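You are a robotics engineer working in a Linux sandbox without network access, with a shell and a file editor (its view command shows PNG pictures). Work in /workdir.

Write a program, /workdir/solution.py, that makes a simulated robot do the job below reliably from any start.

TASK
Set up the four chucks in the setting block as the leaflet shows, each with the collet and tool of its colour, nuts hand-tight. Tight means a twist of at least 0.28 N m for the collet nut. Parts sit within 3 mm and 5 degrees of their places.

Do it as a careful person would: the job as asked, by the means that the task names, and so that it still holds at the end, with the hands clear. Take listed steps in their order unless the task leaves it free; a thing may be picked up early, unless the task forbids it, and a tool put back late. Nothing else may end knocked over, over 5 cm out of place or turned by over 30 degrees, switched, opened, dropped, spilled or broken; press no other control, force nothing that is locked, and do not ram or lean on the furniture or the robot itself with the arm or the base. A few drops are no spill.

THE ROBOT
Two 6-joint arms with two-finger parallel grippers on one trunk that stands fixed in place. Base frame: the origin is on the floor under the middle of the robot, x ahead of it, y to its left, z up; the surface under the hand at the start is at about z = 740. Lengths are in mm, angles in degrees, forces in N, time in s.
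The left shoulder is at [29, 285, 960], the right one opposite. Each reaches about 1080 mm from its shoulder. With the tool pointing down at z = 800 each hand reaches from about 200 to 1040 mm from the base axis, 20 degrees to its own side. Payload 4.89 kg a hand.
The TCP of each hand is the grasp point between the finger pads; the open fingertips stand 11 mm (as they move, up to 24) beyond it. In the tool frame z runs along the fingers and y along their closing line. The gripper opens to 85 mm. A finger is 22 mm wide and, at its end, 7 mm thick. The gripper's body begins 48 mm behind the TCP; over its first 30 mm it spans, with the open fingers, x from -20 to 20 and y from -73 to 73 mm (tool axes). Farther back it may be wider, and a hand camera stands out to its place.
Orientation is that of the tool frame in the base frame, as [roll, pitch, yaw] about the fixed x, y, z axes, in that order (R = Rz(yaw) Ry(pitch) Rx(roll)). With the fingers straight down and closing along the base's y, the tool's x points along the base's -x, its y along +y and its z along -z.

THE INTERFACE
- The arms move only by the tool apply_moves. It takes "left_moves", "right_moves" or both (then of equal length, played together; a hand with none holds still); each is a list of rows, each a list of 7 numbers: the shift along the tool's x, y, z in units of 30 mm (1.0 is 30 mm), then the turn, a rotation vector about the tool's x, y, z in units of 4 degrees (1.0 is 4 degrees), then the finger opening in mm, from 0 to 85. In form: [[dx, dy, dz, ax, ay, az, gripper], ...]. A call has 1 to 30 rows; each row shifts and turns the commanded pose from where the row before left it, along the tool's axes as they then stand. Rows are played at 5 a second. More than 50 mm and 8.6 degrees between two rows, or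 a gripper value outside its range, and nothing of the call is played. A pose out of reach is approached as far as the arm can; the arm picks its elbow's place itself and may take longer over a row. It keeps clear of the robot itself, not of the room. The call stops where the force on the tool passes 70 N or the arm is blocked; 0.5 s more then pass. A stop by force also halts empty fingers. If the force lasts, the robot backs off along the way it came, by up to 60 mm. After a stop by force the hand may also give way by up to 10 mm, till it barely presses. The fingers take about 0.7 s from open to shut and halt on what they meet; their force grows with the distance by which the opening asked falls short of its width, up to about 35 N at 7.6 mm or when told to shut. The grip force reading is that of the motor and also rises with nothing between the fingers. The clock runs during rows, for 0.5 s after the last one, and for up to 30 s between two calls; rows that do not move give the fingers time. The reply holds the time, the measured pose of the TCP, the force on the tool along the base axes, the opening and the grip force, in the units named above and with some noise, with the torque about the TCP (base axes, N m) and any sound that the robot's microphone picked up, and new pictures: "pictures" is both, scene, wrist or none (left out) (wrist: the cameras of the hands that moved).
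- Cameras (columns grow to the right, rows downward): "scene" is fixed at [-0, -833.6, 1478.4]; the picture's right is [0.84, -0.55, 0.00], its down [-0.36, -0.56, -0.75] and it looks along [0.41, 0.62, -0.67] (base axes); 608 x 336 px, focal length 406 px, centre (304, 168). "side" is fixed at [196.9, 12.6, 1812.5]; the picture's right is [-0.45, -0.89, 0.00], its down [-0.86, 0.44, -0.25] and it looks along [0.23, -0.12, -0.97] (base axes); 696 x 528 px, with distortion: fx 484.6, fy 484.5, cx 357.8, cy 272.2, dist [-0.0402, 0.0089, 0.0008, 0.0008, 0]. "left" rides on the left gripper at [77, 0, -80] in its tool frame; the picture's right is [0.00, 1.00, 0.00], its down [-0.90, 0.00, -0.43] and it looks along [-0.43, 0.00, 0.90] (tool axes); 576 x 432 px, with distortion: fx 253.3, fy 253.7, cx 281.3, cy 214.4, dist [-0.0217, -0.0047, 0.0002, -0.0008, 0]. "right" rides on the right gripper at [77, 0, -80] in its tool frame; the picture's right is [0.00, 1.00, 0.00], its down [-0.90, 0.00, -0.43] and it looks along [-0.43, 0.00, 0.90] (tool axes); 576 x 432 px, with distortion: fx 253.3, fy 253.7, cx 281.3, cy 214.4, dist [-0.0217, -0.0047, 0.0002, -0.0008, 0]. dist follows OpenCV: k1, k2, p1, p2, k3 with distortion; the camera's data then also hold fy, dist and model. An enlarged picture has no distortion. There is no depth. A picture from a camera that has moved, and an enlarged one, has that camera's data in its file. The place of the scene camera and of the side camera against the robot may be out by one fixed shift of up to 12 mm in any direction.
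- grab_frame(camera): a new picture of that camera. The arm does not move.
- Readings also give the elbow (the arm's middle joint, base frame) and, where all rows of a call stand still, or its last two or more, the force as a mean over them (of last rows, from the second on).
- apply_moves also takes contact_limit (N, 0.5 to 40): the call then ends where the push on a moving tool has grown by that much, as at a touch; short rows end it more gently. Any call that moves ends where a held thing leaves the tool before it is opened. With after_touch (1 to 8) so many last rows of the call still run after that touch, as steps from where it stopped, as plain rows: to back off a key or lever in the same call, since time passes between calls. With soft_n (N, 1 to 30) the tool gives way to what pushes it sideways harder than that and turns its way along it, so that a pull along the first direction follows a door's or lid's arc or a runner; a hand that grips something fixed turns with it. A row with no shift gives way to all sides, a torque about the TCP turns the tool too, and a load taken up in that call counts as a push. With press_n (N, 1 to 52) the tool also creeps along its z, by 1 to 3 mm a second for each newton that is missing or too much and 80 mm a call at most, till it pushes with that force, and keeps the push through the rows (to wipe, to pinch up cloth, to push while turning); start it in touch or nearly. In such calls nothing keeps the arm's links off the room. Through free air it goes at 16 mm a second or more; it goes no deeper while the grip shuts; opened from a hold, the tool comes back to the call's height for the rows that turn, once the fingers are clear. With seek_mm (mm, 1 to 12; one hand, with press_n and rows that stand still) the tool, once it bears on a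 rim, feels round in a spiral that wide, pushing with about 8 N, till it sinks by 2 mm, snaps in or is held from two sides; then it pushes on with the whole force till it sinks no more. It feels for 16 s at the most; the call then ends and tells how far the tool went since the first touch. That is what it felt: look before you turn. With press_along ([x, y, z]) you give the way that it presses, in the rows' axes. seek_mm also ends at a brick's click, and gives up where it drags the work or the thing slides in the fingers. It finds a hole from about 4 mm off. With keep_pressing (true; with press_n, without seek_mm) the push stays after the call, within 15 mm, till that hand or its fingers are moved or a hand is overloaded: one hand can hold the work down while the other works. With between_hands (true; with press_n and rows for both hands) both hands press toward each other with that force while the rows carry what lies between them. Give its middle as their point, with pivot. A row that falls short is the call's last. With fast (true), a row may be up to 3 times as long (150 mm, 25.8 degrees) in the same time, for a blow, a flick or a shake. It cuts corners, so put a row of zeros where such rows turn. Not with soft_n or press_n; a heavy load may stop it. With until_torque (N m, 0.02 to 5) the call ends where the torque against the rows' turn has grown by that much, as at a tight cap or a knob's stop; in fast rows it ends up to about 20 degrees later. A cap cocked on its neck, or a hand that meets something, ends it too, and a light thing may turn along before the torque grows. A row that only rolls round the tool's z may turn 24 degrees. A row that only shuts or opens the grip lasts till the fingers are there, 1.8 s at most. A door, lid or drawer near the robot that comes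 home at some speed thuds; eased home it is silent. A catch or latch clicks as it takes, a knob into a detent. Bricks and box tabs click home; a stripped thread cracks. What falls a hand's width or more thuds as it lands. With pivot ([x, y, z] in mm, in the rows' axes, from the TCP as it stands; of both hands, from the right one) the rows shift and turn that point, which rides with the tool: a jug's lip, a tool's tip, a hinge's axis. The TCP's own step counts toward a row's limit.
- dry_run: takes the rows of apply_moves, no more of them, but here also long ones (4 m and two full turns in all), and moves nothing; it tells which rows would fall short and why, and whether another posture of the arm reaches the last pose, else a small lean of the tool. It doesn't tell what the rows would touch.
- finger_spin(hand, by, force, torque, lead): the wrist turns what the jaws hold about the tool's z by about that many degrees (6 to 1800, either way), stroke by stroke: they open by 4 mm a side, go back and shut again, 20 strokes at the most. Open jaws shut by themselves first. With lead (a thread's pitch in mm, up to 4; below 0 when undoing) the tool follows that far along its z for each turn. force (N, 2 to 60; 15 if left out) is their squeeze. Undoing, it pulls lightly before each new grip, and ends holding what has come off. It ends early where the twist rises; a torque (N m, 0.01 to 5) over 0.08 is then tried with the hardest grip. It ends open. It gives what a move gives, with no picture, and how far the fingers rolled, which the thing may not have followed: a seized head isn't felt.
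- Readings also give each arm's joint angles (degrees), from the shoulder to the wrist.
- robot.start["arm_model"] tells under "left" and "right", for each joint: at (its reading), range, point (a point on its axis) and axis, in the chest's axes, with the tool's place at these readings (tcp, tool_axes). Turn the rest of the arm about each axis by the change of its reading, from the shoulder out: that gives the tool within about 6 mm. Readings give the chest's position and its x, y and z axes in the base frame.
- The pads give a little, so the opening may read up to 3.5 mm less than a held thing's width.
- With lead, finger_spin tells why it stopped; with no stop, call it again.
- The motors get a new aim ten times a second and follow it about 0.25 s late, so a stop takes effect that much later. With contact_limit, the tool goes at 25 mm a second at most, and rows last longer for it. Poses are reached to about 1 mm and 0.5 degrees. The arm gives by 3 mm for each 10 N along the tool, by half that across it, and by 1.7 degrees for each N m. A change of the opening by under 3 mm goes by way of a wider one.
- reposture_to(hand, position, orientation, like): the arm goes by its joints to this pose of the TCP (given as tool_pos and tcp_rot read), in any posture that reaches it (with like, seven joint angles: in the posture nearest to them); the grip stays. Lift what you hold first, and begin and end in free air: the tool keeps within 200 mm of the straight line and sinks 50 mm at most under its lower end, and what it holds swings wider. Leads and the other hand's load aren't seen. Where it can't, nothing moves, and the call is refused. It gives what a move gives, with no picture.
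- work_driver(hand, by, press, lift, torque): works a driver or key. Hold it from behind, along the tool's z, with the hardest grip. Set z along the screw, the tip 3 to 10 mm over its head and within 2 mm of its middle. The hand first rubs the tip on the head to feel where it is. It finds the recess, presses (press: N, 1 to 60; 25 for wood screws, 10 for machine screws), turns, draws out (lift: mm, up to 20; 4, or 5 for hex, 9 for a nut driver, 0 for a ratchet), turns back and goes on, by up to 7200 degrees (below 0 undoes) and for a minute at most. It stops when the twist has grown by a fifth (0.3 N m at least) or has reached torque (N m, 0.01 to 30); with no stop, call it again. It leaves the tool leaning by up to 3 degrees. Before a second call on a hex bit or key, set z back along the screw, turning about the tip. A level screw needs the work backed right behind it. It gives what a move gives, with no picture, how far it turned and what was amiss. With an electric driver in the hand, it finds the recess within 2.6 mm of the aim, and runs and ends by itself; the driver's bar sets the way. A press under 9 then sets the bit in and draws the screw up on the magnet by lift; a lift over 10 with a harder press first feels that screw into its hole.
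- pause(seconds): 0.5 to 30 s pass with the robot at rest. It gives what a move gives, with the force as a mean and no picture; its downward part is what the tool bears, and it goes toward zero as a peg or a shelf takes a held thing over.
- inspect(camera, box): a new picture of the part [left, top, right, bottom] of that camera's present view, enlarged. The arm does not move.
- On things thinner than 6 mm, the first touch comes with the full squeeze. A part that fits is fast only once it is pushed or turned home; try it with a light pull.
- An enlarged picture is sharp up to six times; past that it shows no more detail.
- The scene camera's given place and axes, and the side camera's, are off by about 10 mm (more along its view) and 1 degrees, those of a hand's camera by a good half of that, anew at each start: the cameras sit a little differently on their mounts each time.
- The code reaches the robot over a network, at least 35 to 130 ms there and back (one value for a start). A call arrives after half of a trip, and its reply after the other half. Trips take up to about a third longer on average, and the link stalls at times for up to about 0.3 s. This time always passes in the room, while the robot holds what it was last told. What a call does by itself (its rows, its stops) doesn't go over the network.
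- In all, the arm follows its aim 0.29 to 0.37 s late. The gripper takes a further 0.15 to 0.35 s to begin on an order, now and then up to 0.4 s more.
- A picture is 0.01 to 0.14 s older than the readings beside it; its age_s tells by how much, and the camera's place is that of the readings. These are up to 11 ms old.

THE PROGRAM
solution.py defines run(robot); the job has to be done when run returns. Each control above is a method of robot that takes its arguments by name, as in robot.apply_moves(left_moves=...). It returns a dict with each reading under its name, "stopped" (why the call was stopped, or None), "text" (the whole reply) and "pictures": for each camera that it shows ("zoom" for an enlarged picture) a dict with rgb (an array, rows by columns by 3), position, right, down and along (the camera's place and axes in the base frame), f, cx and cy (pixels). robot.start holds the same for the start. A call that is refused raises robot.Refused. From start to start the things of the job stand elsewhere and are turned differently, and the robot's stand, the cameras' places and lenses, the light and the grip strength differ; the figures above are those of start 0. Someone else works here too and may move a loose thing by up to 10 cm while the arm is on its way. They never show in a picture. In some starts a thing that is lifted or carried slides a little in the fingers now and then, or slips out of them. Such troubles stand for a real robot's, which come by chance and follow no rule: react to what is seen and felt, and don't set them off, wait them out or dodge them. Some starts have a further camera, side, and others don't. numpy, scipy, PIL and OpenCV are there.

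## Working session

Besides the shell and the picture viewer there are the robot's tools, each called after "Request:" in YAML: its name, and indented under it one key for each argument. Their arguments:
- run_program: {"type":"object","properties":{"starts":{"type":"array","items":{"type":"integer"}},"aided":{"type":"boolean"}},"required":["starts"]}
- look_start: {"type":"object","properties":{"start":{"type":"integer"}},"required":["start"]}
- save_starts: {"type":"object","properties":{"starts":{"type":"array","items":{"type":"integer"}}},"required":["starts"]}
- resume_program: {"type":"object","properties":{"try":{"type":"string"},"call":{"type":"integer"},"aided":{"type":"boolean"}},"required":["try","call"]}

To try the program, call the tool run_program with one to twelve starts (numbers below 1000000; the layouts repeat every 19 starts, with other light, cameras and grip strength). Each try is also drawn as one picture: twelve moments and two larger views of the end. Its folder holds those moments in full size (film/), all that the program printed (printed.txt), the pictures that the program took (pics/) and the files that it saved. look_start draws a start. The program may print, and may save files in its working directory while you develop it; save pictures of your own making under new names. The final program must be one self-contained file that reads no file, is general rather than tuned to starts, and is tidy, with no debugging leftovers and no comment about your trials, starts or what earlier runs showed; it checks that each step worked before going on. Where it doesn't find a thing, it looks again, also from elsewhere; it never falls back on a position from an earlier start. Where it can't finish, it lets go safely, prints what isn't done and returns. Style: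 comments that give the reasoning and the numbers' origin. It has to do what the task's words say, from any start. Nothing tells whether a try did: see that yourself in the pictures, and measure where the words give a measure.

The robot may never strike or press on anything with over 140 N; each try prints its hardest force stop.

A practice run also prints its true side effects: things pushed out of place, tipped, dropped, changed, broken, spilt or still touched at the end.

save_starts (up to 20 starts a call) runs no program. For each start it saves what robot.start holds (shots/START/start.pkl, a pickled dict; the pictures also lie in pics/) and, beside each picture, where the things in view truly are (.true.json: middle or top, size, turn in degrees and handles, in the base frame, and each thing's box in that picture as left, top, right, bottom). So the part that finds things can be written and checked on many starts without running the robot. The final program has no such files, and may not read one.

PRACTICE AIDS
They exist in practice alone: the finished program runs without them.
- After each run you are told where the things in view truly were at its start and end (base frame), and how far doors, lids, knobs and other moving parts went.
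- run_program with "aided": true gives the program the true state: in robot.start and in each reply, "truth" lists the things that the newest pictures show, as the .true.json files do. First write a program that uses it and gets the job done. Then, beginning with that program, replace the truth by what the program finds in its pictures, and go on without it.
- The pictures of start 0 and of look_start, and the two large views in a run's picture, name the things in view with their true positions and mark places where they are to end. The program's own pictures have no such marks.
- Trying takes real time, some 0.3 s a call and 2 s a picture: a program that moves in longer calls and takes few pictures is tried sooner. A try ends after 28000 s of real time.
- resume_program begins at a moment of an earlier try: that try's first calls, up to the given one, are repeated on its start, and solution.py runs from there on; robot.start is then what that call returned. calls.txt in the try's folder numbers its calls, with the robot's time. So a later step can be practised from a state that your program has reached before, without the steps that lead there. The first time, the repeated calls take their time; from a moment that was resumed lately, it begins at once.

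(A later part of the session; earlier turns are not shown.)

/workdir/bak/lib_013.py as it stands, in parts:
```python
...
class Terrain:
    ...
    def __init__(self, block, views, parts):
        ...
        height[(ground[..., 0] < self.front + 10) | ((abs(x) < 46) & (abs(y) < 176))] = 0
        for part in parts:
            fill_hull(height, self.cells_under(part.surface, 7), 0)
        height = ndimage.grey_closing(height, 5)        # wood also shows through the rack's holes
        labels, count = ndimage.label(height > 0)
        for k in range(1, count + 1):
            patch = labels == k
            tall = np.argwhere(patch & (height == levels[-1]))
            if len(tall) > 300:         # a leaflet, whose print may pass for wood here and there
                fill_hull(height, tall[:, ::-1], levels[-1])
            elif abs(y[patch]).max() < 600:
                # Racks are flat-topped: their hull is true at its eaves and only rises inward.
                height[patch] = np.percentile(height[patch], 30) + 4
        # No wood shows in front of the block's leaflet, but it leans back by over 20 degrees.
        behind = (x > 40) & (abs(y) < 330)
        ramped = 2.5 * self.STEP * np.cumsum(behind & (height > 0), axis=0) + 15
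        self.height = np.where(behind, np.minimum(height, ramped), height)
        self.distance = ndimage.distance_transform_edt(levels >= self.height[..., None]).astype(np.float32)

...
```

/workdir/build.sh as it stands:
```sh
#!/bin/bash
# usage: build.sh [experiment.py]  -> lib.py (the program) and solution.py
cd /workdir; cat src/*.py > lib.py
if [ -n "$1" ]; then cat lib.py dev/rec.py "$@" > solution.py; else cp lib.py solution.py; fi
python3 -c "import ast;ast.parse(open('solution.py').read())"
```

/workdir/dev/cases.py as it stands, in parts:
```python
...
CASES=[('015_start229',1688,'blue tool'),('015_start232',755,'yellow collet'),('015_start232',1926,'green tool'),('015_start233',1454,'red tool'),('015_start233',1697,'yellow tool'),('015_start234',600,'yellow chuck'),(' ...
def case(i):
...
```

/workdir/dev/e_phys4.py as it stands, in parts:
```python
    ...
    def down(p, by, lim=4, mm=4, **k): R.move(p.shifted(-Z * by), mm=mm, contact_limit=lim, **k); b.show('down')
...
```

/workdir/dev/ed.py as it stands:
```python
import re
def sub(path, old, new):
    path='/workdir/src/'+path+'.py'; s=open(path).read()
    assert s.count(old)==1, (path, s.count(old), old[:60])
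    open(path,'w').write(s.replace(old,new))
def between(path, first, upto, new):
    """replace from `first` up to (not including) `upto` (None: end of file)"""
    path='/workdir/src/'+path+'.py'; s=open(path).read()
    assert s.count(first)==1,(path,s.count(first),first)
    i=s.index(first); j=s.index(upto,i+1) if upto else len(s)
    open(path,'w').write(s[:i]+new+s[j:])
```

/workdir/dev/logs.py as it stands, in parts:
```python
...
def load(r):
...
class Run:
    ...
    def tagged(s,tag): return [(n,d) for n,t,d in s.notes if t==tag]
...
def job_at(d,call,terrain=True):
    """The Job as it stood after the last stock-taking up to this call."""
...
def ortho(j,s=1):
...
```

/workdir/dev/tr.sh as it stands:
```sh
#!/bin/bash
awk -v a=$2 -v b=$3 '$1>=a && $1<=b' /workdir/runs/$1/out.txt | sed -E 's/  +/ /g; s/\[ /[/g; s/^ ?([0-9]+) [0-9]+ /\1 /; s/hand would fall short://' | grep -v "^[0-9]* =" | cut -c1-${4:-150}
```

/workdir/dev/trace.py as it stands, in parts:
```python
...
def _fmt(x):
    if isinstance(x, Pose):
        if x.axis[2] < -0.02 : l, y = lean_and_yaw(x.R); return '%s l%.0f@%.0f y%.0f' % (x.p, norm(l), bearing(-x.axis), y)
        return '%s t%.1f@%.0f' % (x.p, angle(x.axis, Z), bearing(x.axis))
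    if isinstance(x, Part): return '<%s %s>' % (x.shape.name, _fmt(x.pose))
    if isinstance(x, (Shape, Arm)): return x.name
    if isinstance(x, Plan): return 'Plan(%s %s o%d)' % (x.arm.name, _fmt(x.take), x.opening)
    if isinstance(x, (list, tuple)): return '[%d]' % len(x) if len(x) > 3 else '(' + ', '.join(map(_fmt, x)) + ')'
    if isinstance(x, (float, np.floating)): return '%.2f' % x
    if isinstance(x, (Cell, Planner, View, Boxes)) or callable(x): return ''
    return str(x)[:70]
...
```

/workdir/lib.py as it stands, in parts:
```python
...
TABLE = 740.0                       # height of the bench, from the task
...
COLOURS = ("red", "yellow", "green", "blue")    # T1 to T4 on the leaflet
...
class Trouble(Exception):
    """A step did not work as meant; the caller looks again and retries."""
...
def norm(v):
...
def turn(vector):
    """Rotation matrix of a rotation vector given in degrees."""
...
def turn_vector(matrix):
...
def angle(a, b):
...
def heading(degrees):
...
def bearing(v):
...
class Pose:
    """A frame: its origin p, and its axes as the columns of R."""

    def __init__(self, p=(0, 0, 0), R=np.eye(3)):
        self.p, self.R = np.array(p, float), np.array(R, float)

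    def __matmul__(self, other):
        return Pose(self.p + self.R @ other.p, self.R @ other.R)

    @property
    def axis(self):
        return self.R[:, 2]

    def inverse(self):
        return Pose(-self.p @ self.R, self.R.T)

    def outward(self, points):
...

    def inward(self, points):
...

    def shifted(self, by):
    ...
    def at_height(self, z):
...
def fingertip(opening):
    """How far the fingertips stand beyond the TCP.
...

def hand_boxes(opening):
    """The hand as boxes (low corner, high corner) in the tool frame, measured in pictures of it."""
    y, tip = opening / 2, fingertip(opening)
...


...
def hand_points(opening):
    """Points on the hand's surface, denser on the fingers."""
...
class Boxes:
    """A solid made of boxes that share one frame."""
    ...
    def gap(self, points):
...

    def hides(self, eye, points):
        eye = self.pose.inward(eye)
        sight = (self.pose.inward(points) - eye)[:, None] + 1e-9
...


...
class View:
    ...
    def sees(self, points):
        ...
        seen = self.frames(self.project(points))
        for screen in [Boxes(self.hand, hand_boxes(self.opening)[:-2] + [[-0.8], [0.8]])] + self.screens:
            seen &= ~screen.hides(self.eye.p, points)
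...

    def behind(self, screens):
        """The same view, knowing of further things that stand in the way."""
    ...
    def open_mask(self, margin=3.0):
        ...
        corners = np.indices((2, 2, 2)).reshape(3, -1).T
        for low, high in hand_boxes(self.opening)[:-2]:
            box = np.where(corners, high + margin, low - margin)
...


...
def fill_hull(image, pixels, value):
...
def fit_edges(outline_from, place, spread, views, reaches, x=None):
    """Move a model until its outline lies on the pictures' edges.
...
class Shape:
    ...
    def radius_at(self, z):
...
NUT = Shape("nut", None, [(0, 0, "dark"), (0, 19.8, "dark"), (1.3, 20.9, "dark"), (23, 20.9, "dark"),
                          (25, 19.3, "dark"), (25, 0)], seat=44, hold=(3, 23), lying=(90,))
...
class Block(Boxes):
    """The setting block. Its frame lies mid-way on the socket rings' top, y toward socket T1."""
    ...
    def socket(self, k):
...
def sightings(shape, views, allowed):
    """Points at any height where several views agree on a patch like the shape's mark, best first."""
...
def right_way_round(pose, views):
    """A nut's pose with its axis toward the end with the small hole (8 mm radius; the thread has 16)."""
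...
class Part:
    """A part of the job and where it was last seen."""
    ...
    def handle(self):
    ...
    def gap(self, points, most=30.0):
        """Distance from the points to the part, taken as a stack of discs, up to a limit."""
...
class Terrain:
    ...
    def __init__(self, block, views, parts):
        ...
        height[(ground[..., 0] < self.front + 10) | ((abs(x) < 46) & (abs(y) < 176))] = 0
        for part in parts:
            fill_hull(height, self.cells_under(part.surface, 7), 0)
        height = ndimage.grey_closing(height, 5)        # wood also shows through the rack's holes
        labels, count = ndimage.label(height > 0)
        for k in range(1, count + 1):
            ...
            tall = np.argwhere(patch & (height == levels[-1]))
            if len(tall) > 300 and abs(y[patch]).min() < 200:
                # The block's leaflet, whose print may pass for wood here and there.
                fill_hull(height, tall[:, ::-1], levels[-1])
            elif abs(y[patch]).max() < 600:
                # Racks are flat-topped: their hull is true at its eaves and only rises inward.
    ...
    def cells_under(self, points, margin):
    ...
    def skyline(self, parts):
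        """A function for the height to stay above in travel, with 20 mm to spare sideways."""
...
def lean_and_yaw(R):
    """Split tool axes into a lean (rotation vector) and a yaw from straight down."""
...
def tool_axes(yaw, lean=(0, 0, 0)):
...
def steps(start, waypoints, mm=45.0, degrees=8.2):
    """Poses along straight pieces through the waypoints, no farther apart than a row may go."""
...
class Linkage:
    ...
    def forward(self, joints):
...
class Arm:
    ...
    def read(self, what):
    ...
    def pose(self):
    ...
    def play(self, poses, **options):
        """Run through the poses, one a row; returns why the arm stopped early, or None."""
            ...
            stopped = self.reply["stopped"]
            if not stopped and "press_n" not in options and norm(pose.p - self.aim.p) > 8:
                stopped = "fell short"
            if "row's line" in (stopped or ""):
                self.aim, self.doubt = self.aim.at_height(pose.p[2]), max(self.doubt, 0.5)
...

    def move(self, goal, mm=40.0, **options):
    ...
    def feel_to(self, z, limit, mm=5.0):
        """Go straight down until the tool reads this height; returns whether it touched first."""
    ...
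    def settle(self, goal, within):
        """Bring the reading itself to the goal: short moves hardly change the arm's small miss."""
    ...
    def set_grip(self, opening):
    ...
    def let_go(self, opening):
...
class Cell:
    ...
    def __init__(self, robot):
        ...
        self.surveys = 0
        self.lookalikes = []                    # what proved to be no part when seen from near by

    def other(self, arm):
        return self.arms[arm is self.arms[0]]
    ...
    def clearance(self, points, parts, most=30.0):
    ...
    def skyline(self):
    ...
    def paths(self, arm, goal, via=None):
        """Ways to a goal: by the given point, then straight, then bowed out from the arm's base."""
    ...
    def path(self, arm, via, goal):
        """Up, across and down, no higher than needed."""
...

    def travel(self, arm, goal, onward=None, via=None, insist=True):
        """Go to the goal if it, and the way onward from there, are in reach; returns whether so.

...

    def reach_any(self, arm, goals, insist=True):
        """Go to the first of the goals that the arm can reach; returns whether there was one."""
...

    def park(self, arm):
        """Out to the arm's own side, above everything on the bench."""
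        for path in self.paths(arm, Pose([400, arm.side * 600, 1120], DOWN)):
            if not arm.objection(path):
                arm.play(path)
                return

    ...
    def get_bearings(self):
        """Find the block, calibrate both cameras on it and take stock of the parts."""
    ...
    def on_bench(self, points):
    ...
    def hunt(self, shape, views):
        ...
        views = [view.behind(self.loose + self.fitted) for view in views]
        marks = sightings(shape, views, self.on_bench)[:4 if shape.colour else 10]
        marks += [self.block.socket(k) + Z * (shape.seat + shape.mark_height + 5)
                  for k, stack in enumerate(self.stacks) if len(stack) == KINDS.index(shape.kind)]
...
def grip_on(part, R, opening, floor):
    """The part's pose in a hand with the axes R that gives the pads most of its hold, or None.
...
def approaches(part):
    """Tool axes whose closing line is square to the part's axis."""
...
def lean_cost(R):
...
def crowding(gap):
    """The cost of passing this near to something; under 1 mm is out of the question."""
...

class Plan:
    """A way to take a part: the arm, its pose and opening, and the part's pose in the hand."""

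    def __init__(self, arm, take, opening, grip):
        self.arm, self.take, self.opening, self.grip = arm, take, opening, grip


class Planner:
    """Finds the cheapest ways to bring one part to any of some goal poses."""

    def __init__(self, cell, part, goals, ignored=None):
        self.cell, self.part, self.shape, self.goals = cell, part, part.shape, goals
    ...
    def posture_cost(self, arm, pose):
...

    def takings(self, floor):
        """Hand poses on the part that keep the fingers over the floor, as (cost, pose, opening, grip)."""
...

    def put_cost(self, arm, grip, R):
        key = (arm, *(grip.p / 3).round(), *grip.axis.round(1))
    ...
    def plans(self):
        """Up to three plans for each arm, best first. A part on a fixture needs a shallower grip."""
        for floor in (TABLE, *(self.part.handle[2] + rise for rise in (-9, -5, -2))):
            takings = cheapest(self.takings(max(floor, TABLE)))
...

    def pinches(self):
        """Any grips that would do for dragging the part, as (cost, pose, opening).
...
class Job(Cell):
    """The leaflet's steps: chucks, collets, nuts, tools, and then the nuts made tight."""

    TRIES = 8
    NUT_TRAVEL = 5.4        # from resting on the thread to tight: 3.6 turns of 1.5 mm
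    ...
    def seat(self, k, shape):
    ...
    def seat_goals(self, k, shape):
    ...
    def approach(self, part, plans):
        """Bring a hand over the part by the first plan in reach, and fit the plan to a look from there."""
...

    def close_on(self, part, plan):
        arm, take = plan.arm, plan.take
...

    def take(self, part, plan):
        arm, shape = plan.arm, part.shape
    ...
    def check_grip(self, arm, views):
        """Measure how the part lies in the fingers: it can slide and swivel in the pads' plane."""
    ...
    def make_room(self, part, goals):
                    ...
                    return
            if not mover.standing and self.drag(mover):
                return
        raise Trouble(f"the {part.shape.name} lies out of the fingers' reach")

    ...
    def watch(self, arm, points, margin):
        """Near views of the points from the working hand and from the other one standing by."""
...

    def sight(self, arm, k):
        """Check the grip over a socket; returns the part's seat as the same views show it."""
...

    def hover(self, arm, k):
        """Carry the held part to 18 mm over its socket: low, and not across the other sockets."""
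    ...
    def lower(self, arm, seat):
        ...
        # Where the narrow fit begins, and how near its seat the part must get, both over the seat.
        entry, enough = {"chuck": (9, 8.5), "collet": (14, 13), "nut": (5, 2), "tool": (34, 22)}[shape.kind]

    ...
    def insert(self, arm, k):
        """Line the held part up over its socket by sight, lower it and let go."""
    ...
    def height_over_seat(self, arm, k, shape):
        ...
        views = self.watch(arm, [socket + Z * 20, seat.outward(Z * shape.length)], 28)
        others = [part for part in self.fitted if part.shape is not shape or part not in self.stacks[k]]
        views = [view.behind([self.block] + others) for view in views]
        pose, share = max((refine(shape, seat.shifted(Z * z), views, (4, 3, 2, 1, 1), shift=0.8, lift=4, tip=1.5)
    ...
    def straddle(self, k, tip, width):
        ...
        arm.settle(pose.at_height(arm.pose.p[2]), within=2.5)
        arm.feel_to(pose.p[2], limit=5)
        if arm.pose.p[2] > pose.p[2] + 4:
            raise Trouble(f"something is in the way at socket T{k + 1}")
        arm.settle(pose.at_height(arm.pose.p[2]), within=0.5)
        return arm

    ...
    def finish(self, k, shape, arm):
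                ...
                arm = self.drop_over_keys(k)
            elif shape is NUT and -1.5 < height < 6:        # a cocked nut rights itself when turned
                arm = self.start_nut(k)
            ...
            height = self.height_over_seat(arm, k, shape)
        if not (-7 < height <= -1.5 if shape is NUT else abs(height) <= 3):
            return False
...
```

View /workdir/v/p.png

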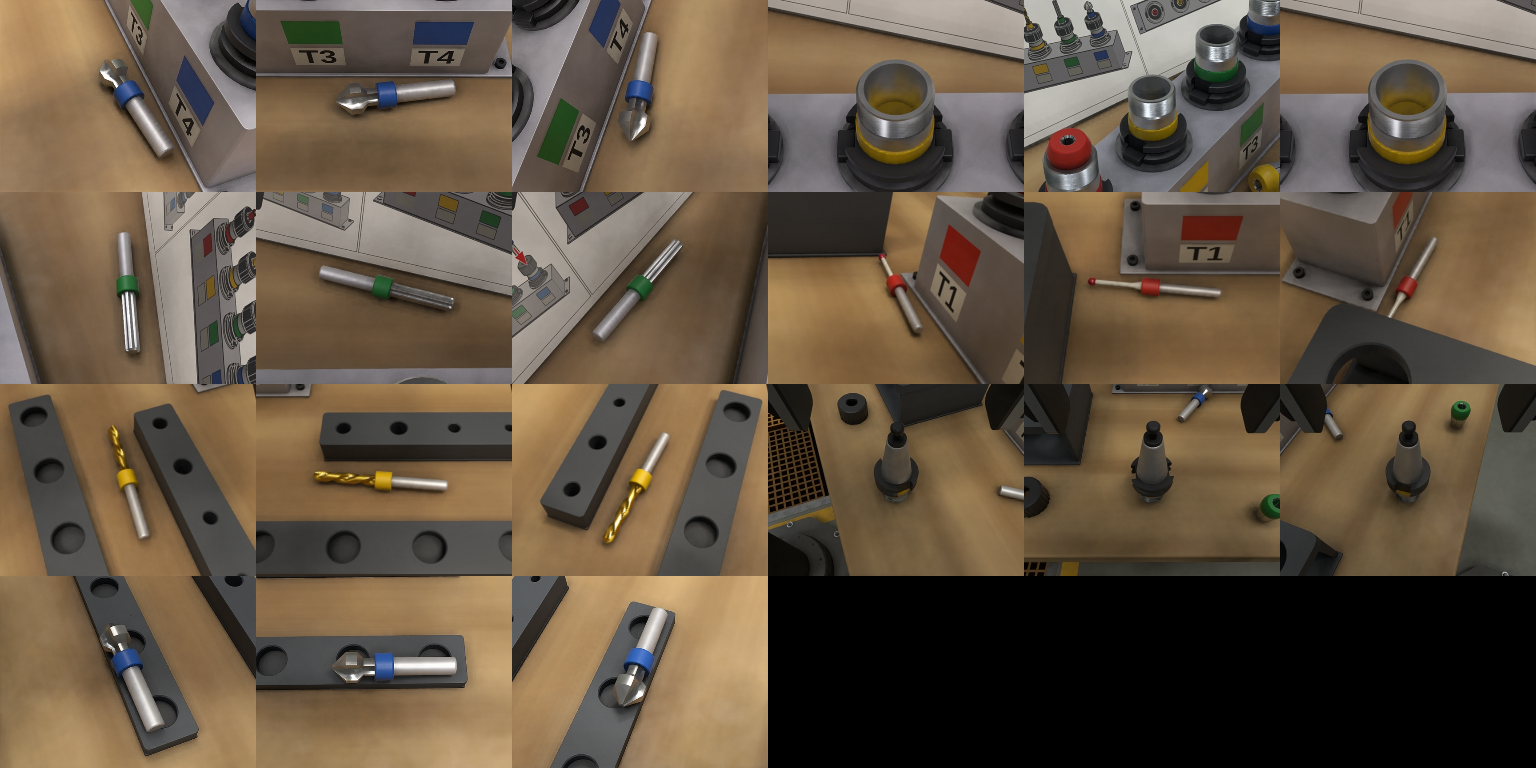

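```bash
cd /workdir && dev/tr.sh 015_start234 170 325 170 | grep -v objection | head -60; ls dev; cat start0/pics/000_scene.json | head -5
```

```text
172 fit yellow chuck ([394.5 175.1 740.9] t0.1@-151, 0.81)
172 take <yellow chuck [394.5 175.1 740.9] t0.1@-151> Plan(right [394.3 175.1 858.4] l0@-151 y45 o46)
174 feel_to right 860.43 5 -> False [393.3 176.2 858.4] l0@18 y45 
176 feel_to right 858.43 4 1.50 -> False [393.8 174.8 858.4] l0@18 y45 
180 DROP <yellow chuck [547.8 -177.5 835.1] t0.2@-51> 13 19
182 !! hover Trouble('dev drop of yellow chuck')
182 !! bring Trouble('dev drop of yellow chuck')
184 recover 1 yellow chuck
190 fit yellow chuck ([581.1 -179.8 742.7] t0.6@-120, 0.05)
190 fit yellow chuck ([580.2 -181.2 751.6] t0.2@-122, 0.04)
190 height_over_seat right 1 yellow chuck -> inf 
190 survey 
258 take_stock [32] -> None 15: <green chuck [503.3 -267.4 760.4] t90.1@-91> <blue tool [483.9 -148.9 742.3] t82.2@-40> <yellow chuck [366.6 -106.9 854.3] l0@-128 y-0> cp
258 bring 3 blue chuck
258 plans -> [6] 
259 park left
264 fit blue chuck ([554.9 211.8 739.8] t0.1@-127, 0.84)
264 take <blue chuck [554.9 211.8 739.8] t0.1@-127> Plan(right [554.7 211.6 857.4] l0@-127 y45 o46)
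266 feel_to right 859.39 5 -> False [556.6 211.7 858.9] l0@-116 y45 
268 feel_to right 857.39 4 1.50 -> False [554.5 211.3 856.1] l0@-116 y45 
272 hover right 3 -> None [581. -335.7 950.7] l0@-105 y30 
276 fit block ([580.4 -220.4 812. ] t0.0@0, 0.86)
276 check_grip right (, ) -> None slid [0.5 0. -0.8] swung 0.1 like 0.66 
276 fit block ([579.7 -219.9 812.1] t0.0@0, 0.77)
276 sight right 3 -> [579.4 -336.9 746.1] <blue chuck [580.3 -336.1 835.3] t0.2@37> 
277 feel_to right 872.97 4 -> False [580.3 -336.8 759. ] t0.1@51 
279 feel_to right 866.47 4 2 -> True [578.7 -337.3 752.8] t0.2@2 
285 fit blue chuck ([579.3 -336.9 752.4] t0.2@-104, 0.67)
285 fit blue chuck ([579.3 -336.9 752.4] t0.2@-110, 0.68)
285 height_over_seat right 3 blue chuck -> 6.50 
285 drop_over_keys 3
289 feel_to right 867.96 5 -> False [579.6 -337.2 867.3] l0@-27 y90 
298 fit blue chuck ([580. -336.6 746.4] t0.2@-149, 0.73)
298 fit blue chuck ([579.9 -336.6 746.4] t0.2@-145, 0.73)
298 height_over_seat right 3 blue chuck -> 0.48 
298 bring 1 yellow chuck
298 examine <yellow chuck [366.6 -106.9 854.3] l0@-128 y-0>
305 park left
310 fit yellow chuck ([366.5 -107. 853.9] l0@165 y-0, 0.75)
310 orient yellow chuck [366.7 -106.7 767.8] (, , ) -> (0.70, [366.5 -107. 853.9] l0@165 y-180) cpu2
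310 fit yellow chuck ([366.5 -107. 853.9] l0@164 y-0, 0.76)
310 plans -> () 
310 make_room <yellow chuck [366.5 -107. 853.9] l0@164 y-0> [24]
310 plans -> () 
310 plans -> () 
310 plans -> () 
310 drag <yellow chuck [366.5 -107. 853.9] l0@164 y-0>
319 fit yellow chuck ([367. -106.8 853.8] l0@149 y-0, 0.72)
321 feel_to right 767.41 5 -> True [368.5 -107. 806. ] l0@-177 y-16 
321 !! drag Trouble('something is in the way of the yellow chuck')
321 !! make_room Trouble('something is in the way of the yellow chuck')
321 !! bring Trouble('something is in the way of the yellow chuck')
322 recover 1 yellow chuck
calls.py
cases.py
e_collect.py
e_common.py
e_phys1.py
e_phys2.py
e_phys3.py
e_phys4.py
ed.py
fits.py
inject.py
logs.py
o.sh
pics.py
rec.py
slips.py
sum.py
t_cal.py
t_col.py
t_height.py
t_hunt.py
t_parts.py
t_plan.py
t_prof.py
t_s2.py
t_search.py
t_seat.py
t_ter.py
tr.sh
trace.py
{"position": [-0.0, -833.6, 1478.4], "right": [0.8359, -0.5488, 0.0], "down": [-0.365, -0.5559, -0.7469], "along": [0.4099, 0.6243, -0.665], "f": 405.6, "cx": 304.0, "cy": 168.0, "age_s": 0.085}
```

```bash
cd /workdir && cat > dev/e_env.py <<'E'
# ---- development: measure the fingers' outer envelope by touching the block's edge
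def _work(j):
    j.get_bearings(); arm = j.arms[0]; j.park(j.other(arm)); b = j.block.pose; top = Block.TOP - 3.3
    yaw0 = bearing(b.R[:, 0])
    def room(y):
        P = Pose(b.outward([-105, y, -45]), tool_axes(yaw0 + 90)).outward(hand_points(40))
        return min(j.terrain.gap(P - X * 10).min(), *(p.gap(P, 60).min() for p in j.loose))
    y = max(range(-130, 131, 10), key=room); print('y', y, room(y))
    for yaw, o in ((90, 15), (90, 40), (0, 15)):
        arm.grip = o
        j.travel(arm, Pose(b.outward([-95, y, 90]), tool_axes(yaw0 + yaw)))
        last = 12 if yaw == 0 else o / 2 + 8
        out = []
        for d in (3, 7, 11, 15, 20, 25, 30, 35, 40, 45, 50, 55, 60, 65):
            p = Pose(b.outward([-34.1 - last - (8 if d < 28 else 17), y, 0]), tool_axes(yaw0 + yaw)).at_height(top - d + fingertip(o))
            arm.move(p.at_height(arm.aim.p[2]), mm=10)
            if arm.feel_to(p.p[2], limit=4): print('touched going down', d); break
            arm.play(steps(arm.aim, [arm.aim.shifted(b.R[:, 0] * 24)], mm=0.9), contact_limit=2.5)
            arm.reply = arm.robot.pause(seconds=0.5)
            last = -34.1 - b.inward(arm.pose.p)[0]
            out.append('%.1f:%.1f(%.0fN)' % (top - arm.pose.p[2] + fingertip(o), last - (arm.opening / 2 if yaw else 0), norm(arm.read('force'))))
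        print(yaw, o, arm.opening, ' '.join(out))
        arm.move(arm.aim.shifted(-10 * b.R[:, 0])); arm.move(arm.aim.shifted(Z * 120))
Job.work = _work
E
./build.sh dev/trace.py dev/e_env.py
```

```text
(no output)
```

Request:
run_program:
  starts: [233]

```text
start 233: the program ran to its end; ended at 497 s after 283 calls; force stops 0; side effects: none; picture: runs/016_start233/film.png
truly, at the start (base frame, mm): red-ringed chuck middle [533.0, 105.0, 797.0], turned 14.0 degrees; red collet middle [319.0, -274.0, 757.0], turned -112.0 degrees; red-collared touch stylus middle [390.0, -508.0, 788.0], turned -90.0 degrees; yellow-ringed chuck middle [453.0, 273.0, 797.0], turned -152.0 degrees; yellow collet middle [227.0, -309.0, 757.0], turned 83.0 degrees; yellow-collared twist drill middle [390.0, -466.0, 793.0], turned -90.0 degrees; green-ringed chuck middle [367.0, -137.0, 760.0], turned -90.0 degrees; green collet middle [298.0, -577.0, 757.0], turned 39.0 degrees; green-collared reamer middle [390.0, -382.0, 791.0], turned -90.0 degrees; blue-ringed chuck middle [267.0, -207.0, 797.0], turned -34.0 degrees; blue collet middle [519.0, -380.0, 757.0], turned -79.0 degrees; blue-collared countersink middle [593.0, -548.0, 780.0], turned -15.0 degrees; collet nut middle [319.0, -66.0, 752.0], turned 39.0 degrees; collet nut middle [390.0, -276.0, 752.0], turned 56.0 degrees; collet nut middle [395.0, -46.0, 752.0], turned 167.0 degrees; collet nut middle [260.0, 17.0, 752.0], turned -116.0 degrees
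truly, at the end (base frame, mm): red-ringed chuck middle [533.0, 105.0, 797.0], turned 14.0 degrees; red collet middle [319.0, -274.0, 757.0], turned -112.0 degrees; red-collared touch stylus middle [390.0, -508.0, 788.0], turned -90.0 degrees; yellow-ringed chuck middle [453.0, 273.0, 797.0], turned -152.0 degrees; yellow collet middle [227.0, -309.0, 757.0], turned 83.0 degrees; yellow-collared twist drill middle [390.0, -466.0, 793.0], turned -90.0 degrees; green-ringed chuck middle [367.0, -137.0, 760.0], turned -90.0 degrees; green collet middle [298.0, -577.0, 757.0], turned 39.0 degrees; green-collared reamer middle [390.0, -382.0, 791.0], turned -90.0 degrees; blue-ringed chuck middle [267.0, -207.0, 797.0], turned -34.0 degrees; blue collet middle [519.0, -380.0, 757.0], turned -79.0 degrees; blue-collared countersink middle [593.0, -548.0, 780.0], turned -15.0 degrees; collet nut middle [319.0, -66.0, 752.0], turned 39.0 degrees; collet nut middle [390.0, -276.0, 752.0], turned 56.0 degrees; collet nut middle [395.0, -46.0, 752.0], turned 167.0 degrees; collet nut middle [260.0, 17.0, 752.0], turned -116.0 degrees
y -50 18.014546896169918
90 15 15.0 1.6:4.5(2N) 6.8:12.0(1N) 10.6:13.6(1N) 14.9:13.3(1N) 20.7:13.4(1N) 25.1:13.6(2N) 29.7:22.7(1N) 34.7:15.4(1N) 39.9:18.1(1N) 45.0:28.2(1N) 50.3:33.0(1N) 55.3:36.6(1N) 60.3:38.9(1N) 64.2:41.3(1N)
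90 40 40.0 2.5:6.5(1N) 7.0:12.0(2N) 11.0:13.5(2N) 15.2:14.1(0N) 19.4:13.7(1N) 24.9:13.8(1N) 30.1:13.9(2N) 34.5:14.5(1N) 39.5:17.0(1N) 44.9:27.4(1N) 49.5:31.7(1N) 54.8:35.5(1N) 59.9:35.4(1N) 65.1:37.0(1N)
touched going down 45
0 15 15.3 3.1:10.9(1N) 6.7:11.0(1N) 10.9:10.9(1N) 14.6:11.4(1N) 19.8:11.1(1N) 25.0:10.8(1N) 30.5:11.1(1N) 35.1:11.4(1N) 39.1:12.1(1N)
T1 (red): not done: chuck, collet, nut, tool, tightening
T2 (yellow): not done: chuck, collet, nut, tool, tightening
T3 (green): not done: chuck, collet, nut, tool, tightening
T4 (blue): not done: chuck, collet, nut, tool, tightening
```

```bash
cd /workdir && grep -a -n "stopped on its way" runs/015_start*/out.txt | cut -c1-140 | head; python3 - <<'E'
import sys;sys.path.insert(0,'dev')
from logs import *
for s in (229,232,233,234,236,237,240,242,243,246):
    L=load('/workdir/runs/015_start%d'%s)
    for n,name,kw,o in L:
        if name=='apply_moves' and o.get('stopped') and 'contact_limit' not in kw and 'until_torque' not in kw and 'left the' not in o['stopped']:
            h='left' if 'left_moves' in kw else 'right'
            print(s,n,h,o['stopped'][:80],o[h+'_tool_pos'],o[h+'_tcp_rot'])
E
```

```text
runs/015_start234/out.txt:138: 501  625       !! examine Trouble('the left arm was stopped on its way')
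runs/015_start234/out.txt:139: 501  625      !! hunt Trouble('the left arm was stopped on its way')
runs/015_start234/out.txt:140: 501  625     !! take_stock Trouble('the left arm was stopped on its way')
runs/015_start234/out.txt:141: 501  625    !! survey Trouble('the left arm was stopped on its way')
runs/015_start234/out.txt:142: 501  625   !! recover Trouble('the left arm was stopped on its way')
runs/015_start234/out.txt:150: 512  644   !! bring Trouble('the left arm was stopped on its way')
runs/015_start234/out.txt:198: 701  867       !! examine Trouble('the left arm was stopped on its way')
runs/015_start234/out.txt:199: 701  867      !! hunt Trouble('the left arm was stopped on its way')
runs/015_start234/out.txt:200: 701  867     !! take_stock Trouble('the left arm was stopped on its way')
runs/015_start234/out.txt:201: 701  867    !! survey Trouble('the left arm was stopped on its way')
234 1464 left stopped in row 17 (left hand): the force on the tool passed its limit at 95 N (t [755.9, 256.5, 950.9] [164.7, 20.6, -57.3]
234 1607 left stopped in row 3 (right hand): the force on the tool passed its limit at 70 N (t [586.6, -63.0, 1014.7] [-179.5, 11.4, 123.0]
236 1920 right stopped in row 2 (right hand): it sank and bears again, or is held from two side [479.9, -235.5, 942.6] [177.1, 20.0, -151.4]
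```

```bash
cd /workdir && python3 - <<'E'
import sys;sys.path.insert(0,'dev')
from logs import *
ims=[]
for d,c in (('015_start234',1470),('015_start232',1926),('015_start233',1697)):
    r,j=job_at(d,c); ims.append(ortho(j)); print(j.block.pose.p)
cv2.imwrite('v/p.png',np.vstack([i[:350,:1360] for i in ims]))
E
```

```text
[ 580.09 -220.08  811.9 ]
[ 529.81 -170.03  811.98]
[ 480.1  -170.05  811.87]
```

View /workdir/v/p.png

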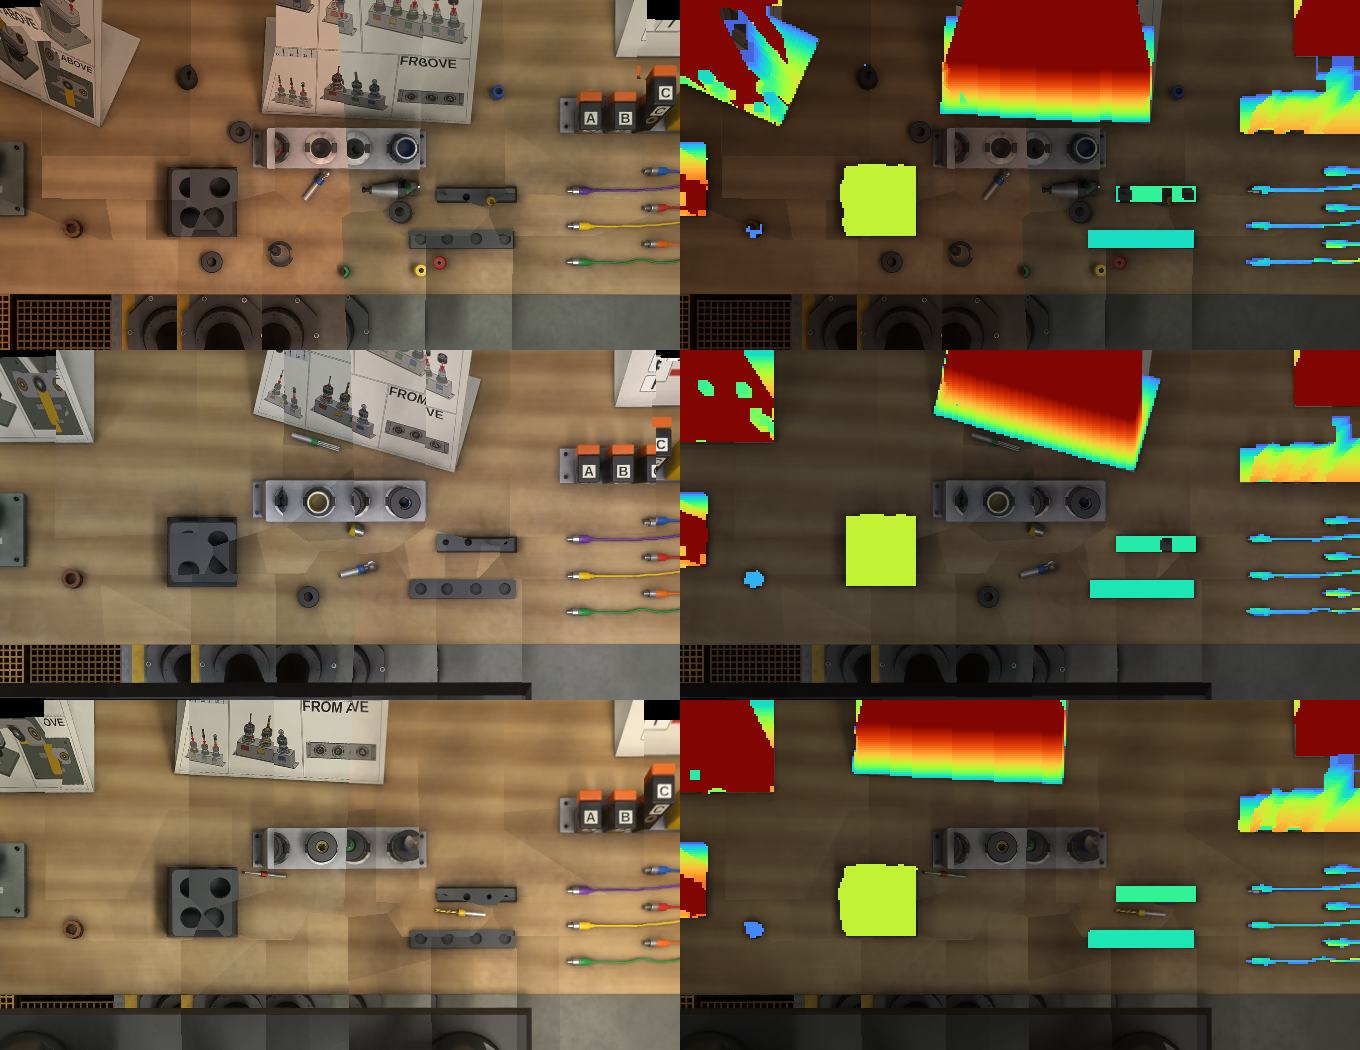

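```bash
cd /workdir && python3 - <<'E'
import sys;sys.path.insert(0,'dev')
from ed import *
between('10_base','def hand_boxes(opening):','@cache','''def finger_boxes(opening):
    """The fingers as boxes (low corner, high corner) in the tool frame, measured by sight and touch."""
    y, tip = opening / 2, fingertip(opening)
    finger = [((-11, y, tip - 38), (11, y + 7.5, tip)),                         # pad
              ((-9, y + 7.5, tip - 42), (9, y + 14, tip - 5)),                  # its back
              ((-20, y, -60), (20, y + 17, tip - 39)),                          # inner link
              ((-14, y + 17, tip - 50), (14, y + 33, tip - 42)),                # outer link, in three steps
              ((-14, y + 17, tip - 66), (14, 45 + 0.66 * y, tip - 50)),
              ((-14, y + 17, -85), (14, 55 + 0.44 * y, tip - 66))]
    mirrored = [((a[0], -b[1], a[2]), (b[0], -a[1], b[2])) for a, b in finger]
    return np.array(finger + mirrored + [((-20, -68, -100), (20, 68, -55))], float)


def hand_boxes(opening):
    body = [((-42, -48, -230), (42, 48, -62)),
            ((-54, -28, -150), (-42, 28, -82)),
            ((40, -26, -130), (108, 26, -62))]                                  # the camera and its bracket
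    return np.vstack([finger_boxes(opening), body])


''')
sub('20_view','hand_boxes(self.opening)[:-2] + [[-0.8]','finger_boxes(self.opening) + [[-0.8]')
sub('20_view','in hand_boxes(self.opening)[:-2]:','in finger_boxes(self.opening):')

# terrain
sub('44_terrain','''        for part in parts:
            fill_hull(height, self.cells_under(part.surface, 7), 0)
        height = ndimage.grey_closing(height, 5)        # wood also shows through the rack's holes
''','''        whole = ndimage.grey_closing(height, 5)         # wood also shows through a rack's holes
        for part in parts:
            fill_hull(height, self.cells_under(part.surface, 7), 0)
        height = np.minimum(ndimage.grey_closing(height, (5, 11)), whole)       # the rack under a tool
''')
sub('44_terrain','''            if len(tall) > 300 and abs(y[patch]).min() < 200:
                # The block's leaflet, whose print may pass for wood here and there.
                fill_hull(height, tall[:, ::-1], levels[-1])
''','''            if len(tall) > 300:
                # A leaflet's print may pass for wood, the yellow and orange of the neighbours' most of all.
                if abs(y[patch]).min() > 200:
                    tall = np.argwhere(patch & (ground[..., 0] >= ground[tall[:, 0].min(), 0, 0]))
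                fill_hull(height, tall[:, ::-1], levels[-1])
''')

# arm
sub('50_arm','''            if not stopped and "press_n" not in options and norm(pose.p - self.aim.p) > 8:
                stopped = "fell short"
''','''            # In free air the arm can end a move 10 mm off, which the next move makes up for.
            allowed = 8 if norm(self.read("force")) > 10 else 20
            if not stopped and "press_n" not in options and norm(pose.p - self.aim.p) > allowed:
                stopped = "fell short"
''')

# cell
sub('60_cell','''        self.lookalikes = []                    # what proved to be no part when seen from near by
''','''        self.lookalikes = []                    # what proved to be no part when seen from near by
        self.misses = []                        # hand poses that did not get at their part
''')
between('60_cell','    def travel(self, arm','    def reach_any(','''    def objection(self, arm, poses):
        """Why the arm should not run through the poses; empty if it may.

        The robot's own check leaves the two hands too little room for their cameras.
        """
        other = Boxes(self.other(arm).pose, hand_boxes(85))
        gaps = [other.gap(pose.outward(arm.body[::3])).min() for pose in [arm.aim] + poses]
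        return "too near the other arm" if min(gaps) < min(gaps[0] - 1, 30) else arm.objection(poses)

    def travel(self, arm, goal, onward=None, via=None, insist=True):
        """Go to the goal if it, and the way onward from there, are in reach; returns whether so.

        With `insist`, the other arm has to make way.
        """
        beyond = steps(goal, [onward]) if onward else []
        for path in self.paths(arm, goal, via):
            objection = self.objection(arm, path + beyond)
            if insist and "other arm" in objection:
                self.park(self.other(arm))
                objection, insist = self.objection(arm, path + beyond), False
            if not objection:
                if arm.play(path):
                    raise Trouble(f"the {arm.name} arm was stopped on its way")
                return True
        return False

''')
sub('60_cell','''            if not arm.objection(path):
                arm.play(path)''','''            if not self.objection(arm, path):
                arm.play(path)''')
sub('60_cell','''        marks = sightings(shape, views, self.on_bench)[:4 if shape.colour else 10]
''','''        # Whatever shows on something taller than the racks is a picture in a leaflet.
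        sky = self.terrain.skyline([])
        marks = sightings(shape, views, lambda points: self.on_bench(points) & (sky(points) < TABLE + 150))
        marks = marks[:4 if shape.colour else 10]
''')

# plan
between('70_plan','class Plan:','class Planner:','''class Plan:
    """A way to get at a part: the arm, its pose and its opening.

    For a proper grip it also holds the part's pose in the hand, and else the shifts to go through.
    """

    def __init__(self, arm, take, opening, grip=None, shifts=None):
        self.arm, self.take, self.opening, self.grip, self.shifts = arm, take, opening, grip, shifts


''')
between('70_plan','    def takings(self, floor):','    def put_cost(','''    def place_cost(self, hand, opening):
        """The cost of a hand's pose at the part. Each miss there calls for another pose and more room."""
        points = hand.outward(hand_points(opening))
        misses = [miss for miss in self.cell.misses if norm(miss.p - hand.p) < 60]
        if any(norm(turn_vector(miss.R.T @ hand.R)) + norm(miss.p - hand.p) < 20 for miss in misses):
            return np.inf
        return crowding(self.cell.clearance(points, self.others) - 1.5 * len(misses)) + lean_cost(hand.R)

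    def takings(self, floor):
        """Hand poses on the part that keep the fingers over the floor, as (cost, pose, opening, grip)."""
        for R, spare in product(approaches(self.part), (14, 7)):
            opening = round(self.shape.width + spare)
            found = grip_on(self.part, R, opening, floor)
            if found:
                grip, gripped = found
                pose = Pose(self.part.pose.p - R @ grip.p, R)
                if self.part.gap(pose.outward(hand_points(opening))).min() > 0.5:
                    yield self.place_cost(pose, opening) + 3 * (1 - gripped) + (spare < 10), pose, opening, grip

''')
sub('70_plan','''        for floor in (TABLE, *(self.part.handle[2] + rise for rise in (-9, -5, -2))):''',
'''        for floor in (self.part.bottom - 1, *(self.part.handle[2] + rise for rise in (-9, -5, -2))):''')
between('70_plan','    def pinches(self):',None,'''    # Where no proper grip fits, the following bring a part into the open first.
    # Each gives (cost, hand pose, opening, shifts).

    def pinches(self):
        """Any grips that would do for dragging the part.

        They may lie off-centre, so that one finger slips in close by the part and draws it along.
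        """
        shape, pose, found = self.shape, self.part.pose, []
        places = [(z, bearing(pose.axis), 2 * shape.radius_at(z + np.arange(-11, 12)).max())
                  for z in np.linspace(6, shape.length - 6, 2 + int(shape.length / 25))]
        if shape.length < 60:       # end to end
            places.append((shape.length / 2, bearing(pose.axis) + 90, shape.length + 3))
        floor, tilts = self.part.bottom + 1.5, (0, 20, -20)
        jaws = (7, 0), (24, 0), (24, 8), (24, -8), (24, 11), (24, -11)      # spare opening and offset
        for (z, yaw, width), flip, roll, lean, (spare, off) in product(places, (0, 180), tilts, tilts, jaws):
            R, opening = tool_axes(yaw + flip) @ turn(X * roll) @ turn(Y * lean), round(width + spare)
            hand = Pose(pose.outward(Z * z) + R @ (0, off, 4 - fingertip(width)), R)
            lowest = min(hand.outward(hand_points(round(each)))[:, 2].min() for each in (width, opening))
            hand = hand.shifted(Z * max(floor - lowest, 0))
            if lowest > floor - 3 and self.part.gap(hand.outward(hand_points(opening))).min() > 0:
                found.append((self.place_cost(hand, opening) + crowding(spare / 2 + 2 - abs(off)) / 2, hand, opening))
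        for cost, hand, opening in cheapest(found)[:12]:
            yield cost, hand, opening, self.way_out(hand.outward(hand_points(opening))[::3])

    def way_out(self, hand):
        """Shifts that take the part, and these points of the hand, 4 mm up, into the open and down."""
        surface = self.part.surface[::3]
        points, drop = np.vstack([surface + Z * 5, hand]), Z * (self.part.bottom - TABLE)

        def room(way):
            on_way = sum(self.cell.clearance(points + way * share, self.others, 8) for share in (0.1, 0.3, 0.5, 0.75))
            edge = (surface + way)[:, 0].min() - self.cell.terrain.front
            return 3 * on_way + self.cell.clearance(points + way - drop, self.others, 50) + min(edge, 70) - norm(way) / 8

        way = max((length * way for length in (45, 80, 130) for way in heading(np.arange(0, 360, 15))), key=room)
        return [Z * 4, way + Z * 4, way - drop]

    def tippings(self):
        """Grips on an upended chuck's stud, to lead it over in an arc about its nose."""
        tilts = np.radians([15, 30, 45, 60])
        for yaw, side in product(range(0, 360, 30), (1, -1)):
            hand, way = Pose(self.part.pose.p + Z * (fingertip(11) - 9), tool_axes(yaw)), side * heading(yaw)
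            arc = np.outer(110 * np.sin(tilts) + 15 * (1 - np.cos(tilts)), way)
            arc += np.outer(15 * np.sin(tilts) - 110 * (1 - np.cos(tilts)), Z)
            end = hand.shifted(arc[-1] - Z * 35)
            if end.p[0] > self.cell.terrain.front + 60:
                yield self.place_cost(hand, 25) + self.place_cost(end, 50), hand, 25, [*arc, end.p - hand.p]

    def rolls(self):
        """Poses of the shut fingertips on a lying part's widest place, to roll it like a pencil.

        The place of touch runs back along the 22 mm wide tips by as much as the part goes forward.
        """
        shape, pose = self.shape, self.part.pose
        centre = pose.outward(Z * shape.z[shape.r == shape.radius].mean())
        way = max(heading(bearing(pose.axis) + np.array([90, -90])),
                  key=lambda way: self.cell.terrain.gap(self.part.surface + 15 * way).mean())
        for flip, lean, lead in product((0, 180), (0, 10, 20, 30, 40), (8, 4, 0)):
            tilt = np.cross(Z, way) * lean
            R, ahead = tool_axes(bearing(way) + flip, tilt), turn(tilt) @ way
            hand = Pose(centre - R[:, 2] * (shape.radius + fingertip(1)) - lead * ahead, R)
            end = hand.shifted((lead + 9) * (way + ahead))
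            if end.outward(hand_points(1))[:, 2].min() > TABLE + 1:
                yield self.place_cost(hand, 1) + self.place_cost(end, 1) - lead / 2, hand, 1, [end.p - hand.p]

    def makeshifts(self, ways):
        return [plan for _, plan in cheapest(
            (cost + self.posture_cost(arm, hand), Plan(arm, hand, opening, shifts=shifts))
            for cost, hand, opening, shifts in cheapest(ways) for arm in self.cell.arms)[:6]]
''')
sub('44_terrain','''    def hides(self, eye, points):
        eye, points = self.pose.inward(eye)''','''    @property
    def bottom(self):
        return self.pose.p[2] + self.shape.lowest(self.pose.axis[2])

    def hides(self, eye, points):
        eye, points = self.pose.inward(eye)''')

# job
between('80_job','    def close_on(self, part, plan):','    def take(self, part, plan):','''    def reach_down(self, part, plan):
        arm, take = plan.arm, plan.take
        arm.grip = plan.opening
        arm.play(steps(arm.aim, [take.at_height(arm.aim.p[2])] * 4))
        self.misses.append(take)        # until the fingers are there
        # In a tight place, the fingers are lined up once more just before they pass the part's top.
        if self.clearance(take.outward(arm.body), self.screens(part)[1:]) < 5 or plan.opening < part.shape.width + 10:
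            if not arm.feel_to(take.p[2] + part.surface[:, 2].max() + 3 - take.outward(arm.body)[:, 2].min(), limit=5):
                arm.settle(take.at_height(arm.pose.p[2]), within=0.8)
        if arm.feel_to(take.p[2] + 2, limit=5) and arm.pose.p[2] > take.p[2] + 5:
            raise Trouble(f"something is in the way of the {part.shape.name}")
        arm.settle(take.at_height(arm.pose.p[2]), within=1.2)
        arm.feel_to(take.p[2], limit=4, mm=1.5)

    def close_on(self, part, plan):
        arm = plan.arm
        self.reach_down(part, plan)
        stopped = arm.set_grip(0)
        if stopped or not (-3.5 < arm.opening - part.shape.width < 2.5 if plan.grip else arm.opening > 1):
            arm.let_go(plan.opening)
            raise Trouble(f"the fingers did not close on the {part.shape.name}")
        self.misses = [miss for miss in self.misses if norm(miss.p - plan.take.p) > 60]

    def drag(self, part):
        """Pull a part into the open by any place that the fingers get at; returns whether there is one."""
        planner = Planner(self, part, [])
        upended = part.shape.kind == "chuck" and part.pose.axis[2] < -0.9
        plan = self.approach(part, planner.makeshifts(planner.tippings() if upended else planner.pinches()))
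        if plan:
            arm = plan.arm
            self.close_on(part, plan)
            *way, end = (arm.aim.shifted(shift) for shift in plan.shifts)
            arm.play(steps(arm.aim, way, mm=5), contact_limit=15)
            arm.feel_to(end.p[2], limit=5, mm=3)
            arm.let_go(arm.opening + 10)
        return bool(plan)

    def roll(self, part):
        """Roll a lying part away from what it lies against; returns whether the fingertips get at it."""
        planner = Planner(self, part, [])
        plan = self.approach(part, planner.makeshifts(planner.rolls()))
        if plan:
            arm = plan.arm
            self.reach_down(part, plan)
            self.misses.pop()
            end = arm.aim.shifted(plan.shifts[0])
            arm.play([arm.aim] * 3 + steps(arm.aim, [end], mm=2.5) + [end] * 3, press_n=4)
        return bool(plan)

''')
sub('80_job','''            if not mover.standing and self.drag(mover):
                return
''','''            if not mover.standing and (self.drag(mover) or abs(mover.pose.axis[2]) < 0.4 and self.roll(mover)):
                return
        self.misses = []
''')
between('80_job','    def sight(self, arm, k):','    def hover(','''    def socket_shift(self, k, part, views, spread):
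        """How far off its place the views show a socket, or the chuck in it, past the given part."""
        stack = self.stacks[k]
        base, outline = (stack[0].pose, stack[0].shape.outline) if stack else (self.block.pose, Block.outline)
        screens = [part] + (self.screens(stack[0]) if stack else self.fitted)
        pose, share = fit_edges(outline, base.shifted, [spread] * 3, [view.behind(screens) for view in views],
                                (2 * spread + 1, 2, 1.5, 1))
        return (pose.p - base.p) * (share > 0.35)

    def register(self, k, part, views):
        """From half a metre a view can be 2 mm out, so it is brought into line with the socket."""
        for view in views:
            view.reading = view.reading.shifted(-self.socket_shift(k, part, [view], 1.2))

    def sight(self, arm, k):
        """Check the grip over a socket; returns the part's seat as the same views show it."""
        rim = self.block.socket(k) + 24 * heading(np.arange(0, 360, 45))
        views = self.watch(arm, np.vstack([arm.load.surface, rim]), 12)
        self.register(k, arm.load, views[1:])
        self.check_grip(arm, views)
        if arm.held.shape is NUT:
            arm.held.pose = arm.pose.inverse() @ right_way_round(arm.load.pose, views)
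        return self.seat(k, arm.held.shape).p + self.socket_shift(k, arm.load, views, 0.7)

''')
sub('80_job','"nut": (5, 2)','"nut": (5, 2.8)')
sub('80_job','''        others = [part for part in self.fitted if part.shape is not shape or part not in self.stacks[k]]
''','''        if shape is NUT:
            self.register(k, Part(shape, seat.shifted(Z * -3)), views)
        others = [part for part in self.fitted if part.shape is not shape or part not in self.stacks[k]]
''')
sub('80_job','''        arm.feel_to(pose.p[2], limit=5)
        if arm.pose.p[2] > pose.p[2] + 4:
            raise Trouble(f"something is in the way at socket T{k + 1}")
        arm.settle(pose.at_height(arm.pose.p[2]), within=0.5)
''','''        touched = arm.feel_to(pose.p[2], limit=5)
        if touched and arm.pose.p[2] > pose.p[2] + 4:
            raise Trouble(f"something is in the way at socket T{k + 1}")
        height = arm.pose.p[2] if touched else np.clip(arm.pose.p[2], pose.p[2] - 1.5, pose.p[2] + 1.5)
        arm.settle(pose.at_height(height), within=0.5)
''')
sub('80_job','elif shape is NUT and -1.5 < height < 6:        # a','elif shape is NUT and -2 < height < 6:          # a')
sub('80_job','(-7 < height <= -1.5 if','(-7 < height <= -2 if')
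sub('80_job','TRIES = 8','TRIES = 12')
E
./build.sh && cat > dev/t_cases.py <<'E'
from cases import *
import time
f=lambda x:'l%.0f@%.0f y%.0f'%(angle(x.axis,-Z),bearing(-x.axis),lean_and_yaw(x.R)[1])
for i in range(len(CASES)):
    r,j,p,vs=case(i)
    if i==1:
        x=[x for n,x in r.tagged('fit') if n<=755 and x['shape']==p.shape.name and len(x['views'])>=3][-1]; p.pose=Pose(x['p'],x['R'])
    k=COLOURS.index(p.shape.colour);P=Planner(j,p,j.seat_goals(k,p.shape));print(CASES[i],j.block.pose.inward(p.mark))
    for name,g in (('plans',P.plans),('pinch',lambda:P.makeshifts(P.tippings() if i==5 else P.pinches())),('roll',lambda:P.makeshifts(P.rolls()))):
        t=time.time();ps=g()
        print('  ',name,'%.0fs'%(time.time()-t),len(ps),*[(q.arm.name,f(q.take),q.opening,'g%.1f'%j.clearance(q.take.outward(hand_points(q.opening)),P.others),q.shifts and q.shifts[-1].round()) for q in ps[:1]])
E
python3 dev/t_cases.py
```

```text
('015_start229', 1688, 'blue tool') [-55.48 -83.3  -62.4 ]
   plans 1s 0Traceback (most recent call last):
  File "<stdin>", line 3, in <module>
  File "/workdir/dev/ed.py", line 9, in between
    assert s.count(first)==1,(path,s.count(first),first)
           ^^^^^^^^^^^^^^^^^
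AssertionError: ('/workdir/src/10_base.py', 0, 'def hand_boxes(opening):')
Traceback (most recent call last):
  File "/workdir/dev/t_cases.py", line 10, in <module>
    t=time.time();ps=g()
                     ~^^
  File "/workdir/dev/t_cases.py", line 9, in <lambda>
    for name,g in (('plans',P.plans),('pinch',lambda:P.makeshifts(P.tippings() if i==5 else P.pinches())),('roll',lambda:P.makeshifts(P.rolls()))):
                                                     ^^^^^^^^^^^^
AttributeError: 'Planner' object has no attribute 'makeshifts'
```

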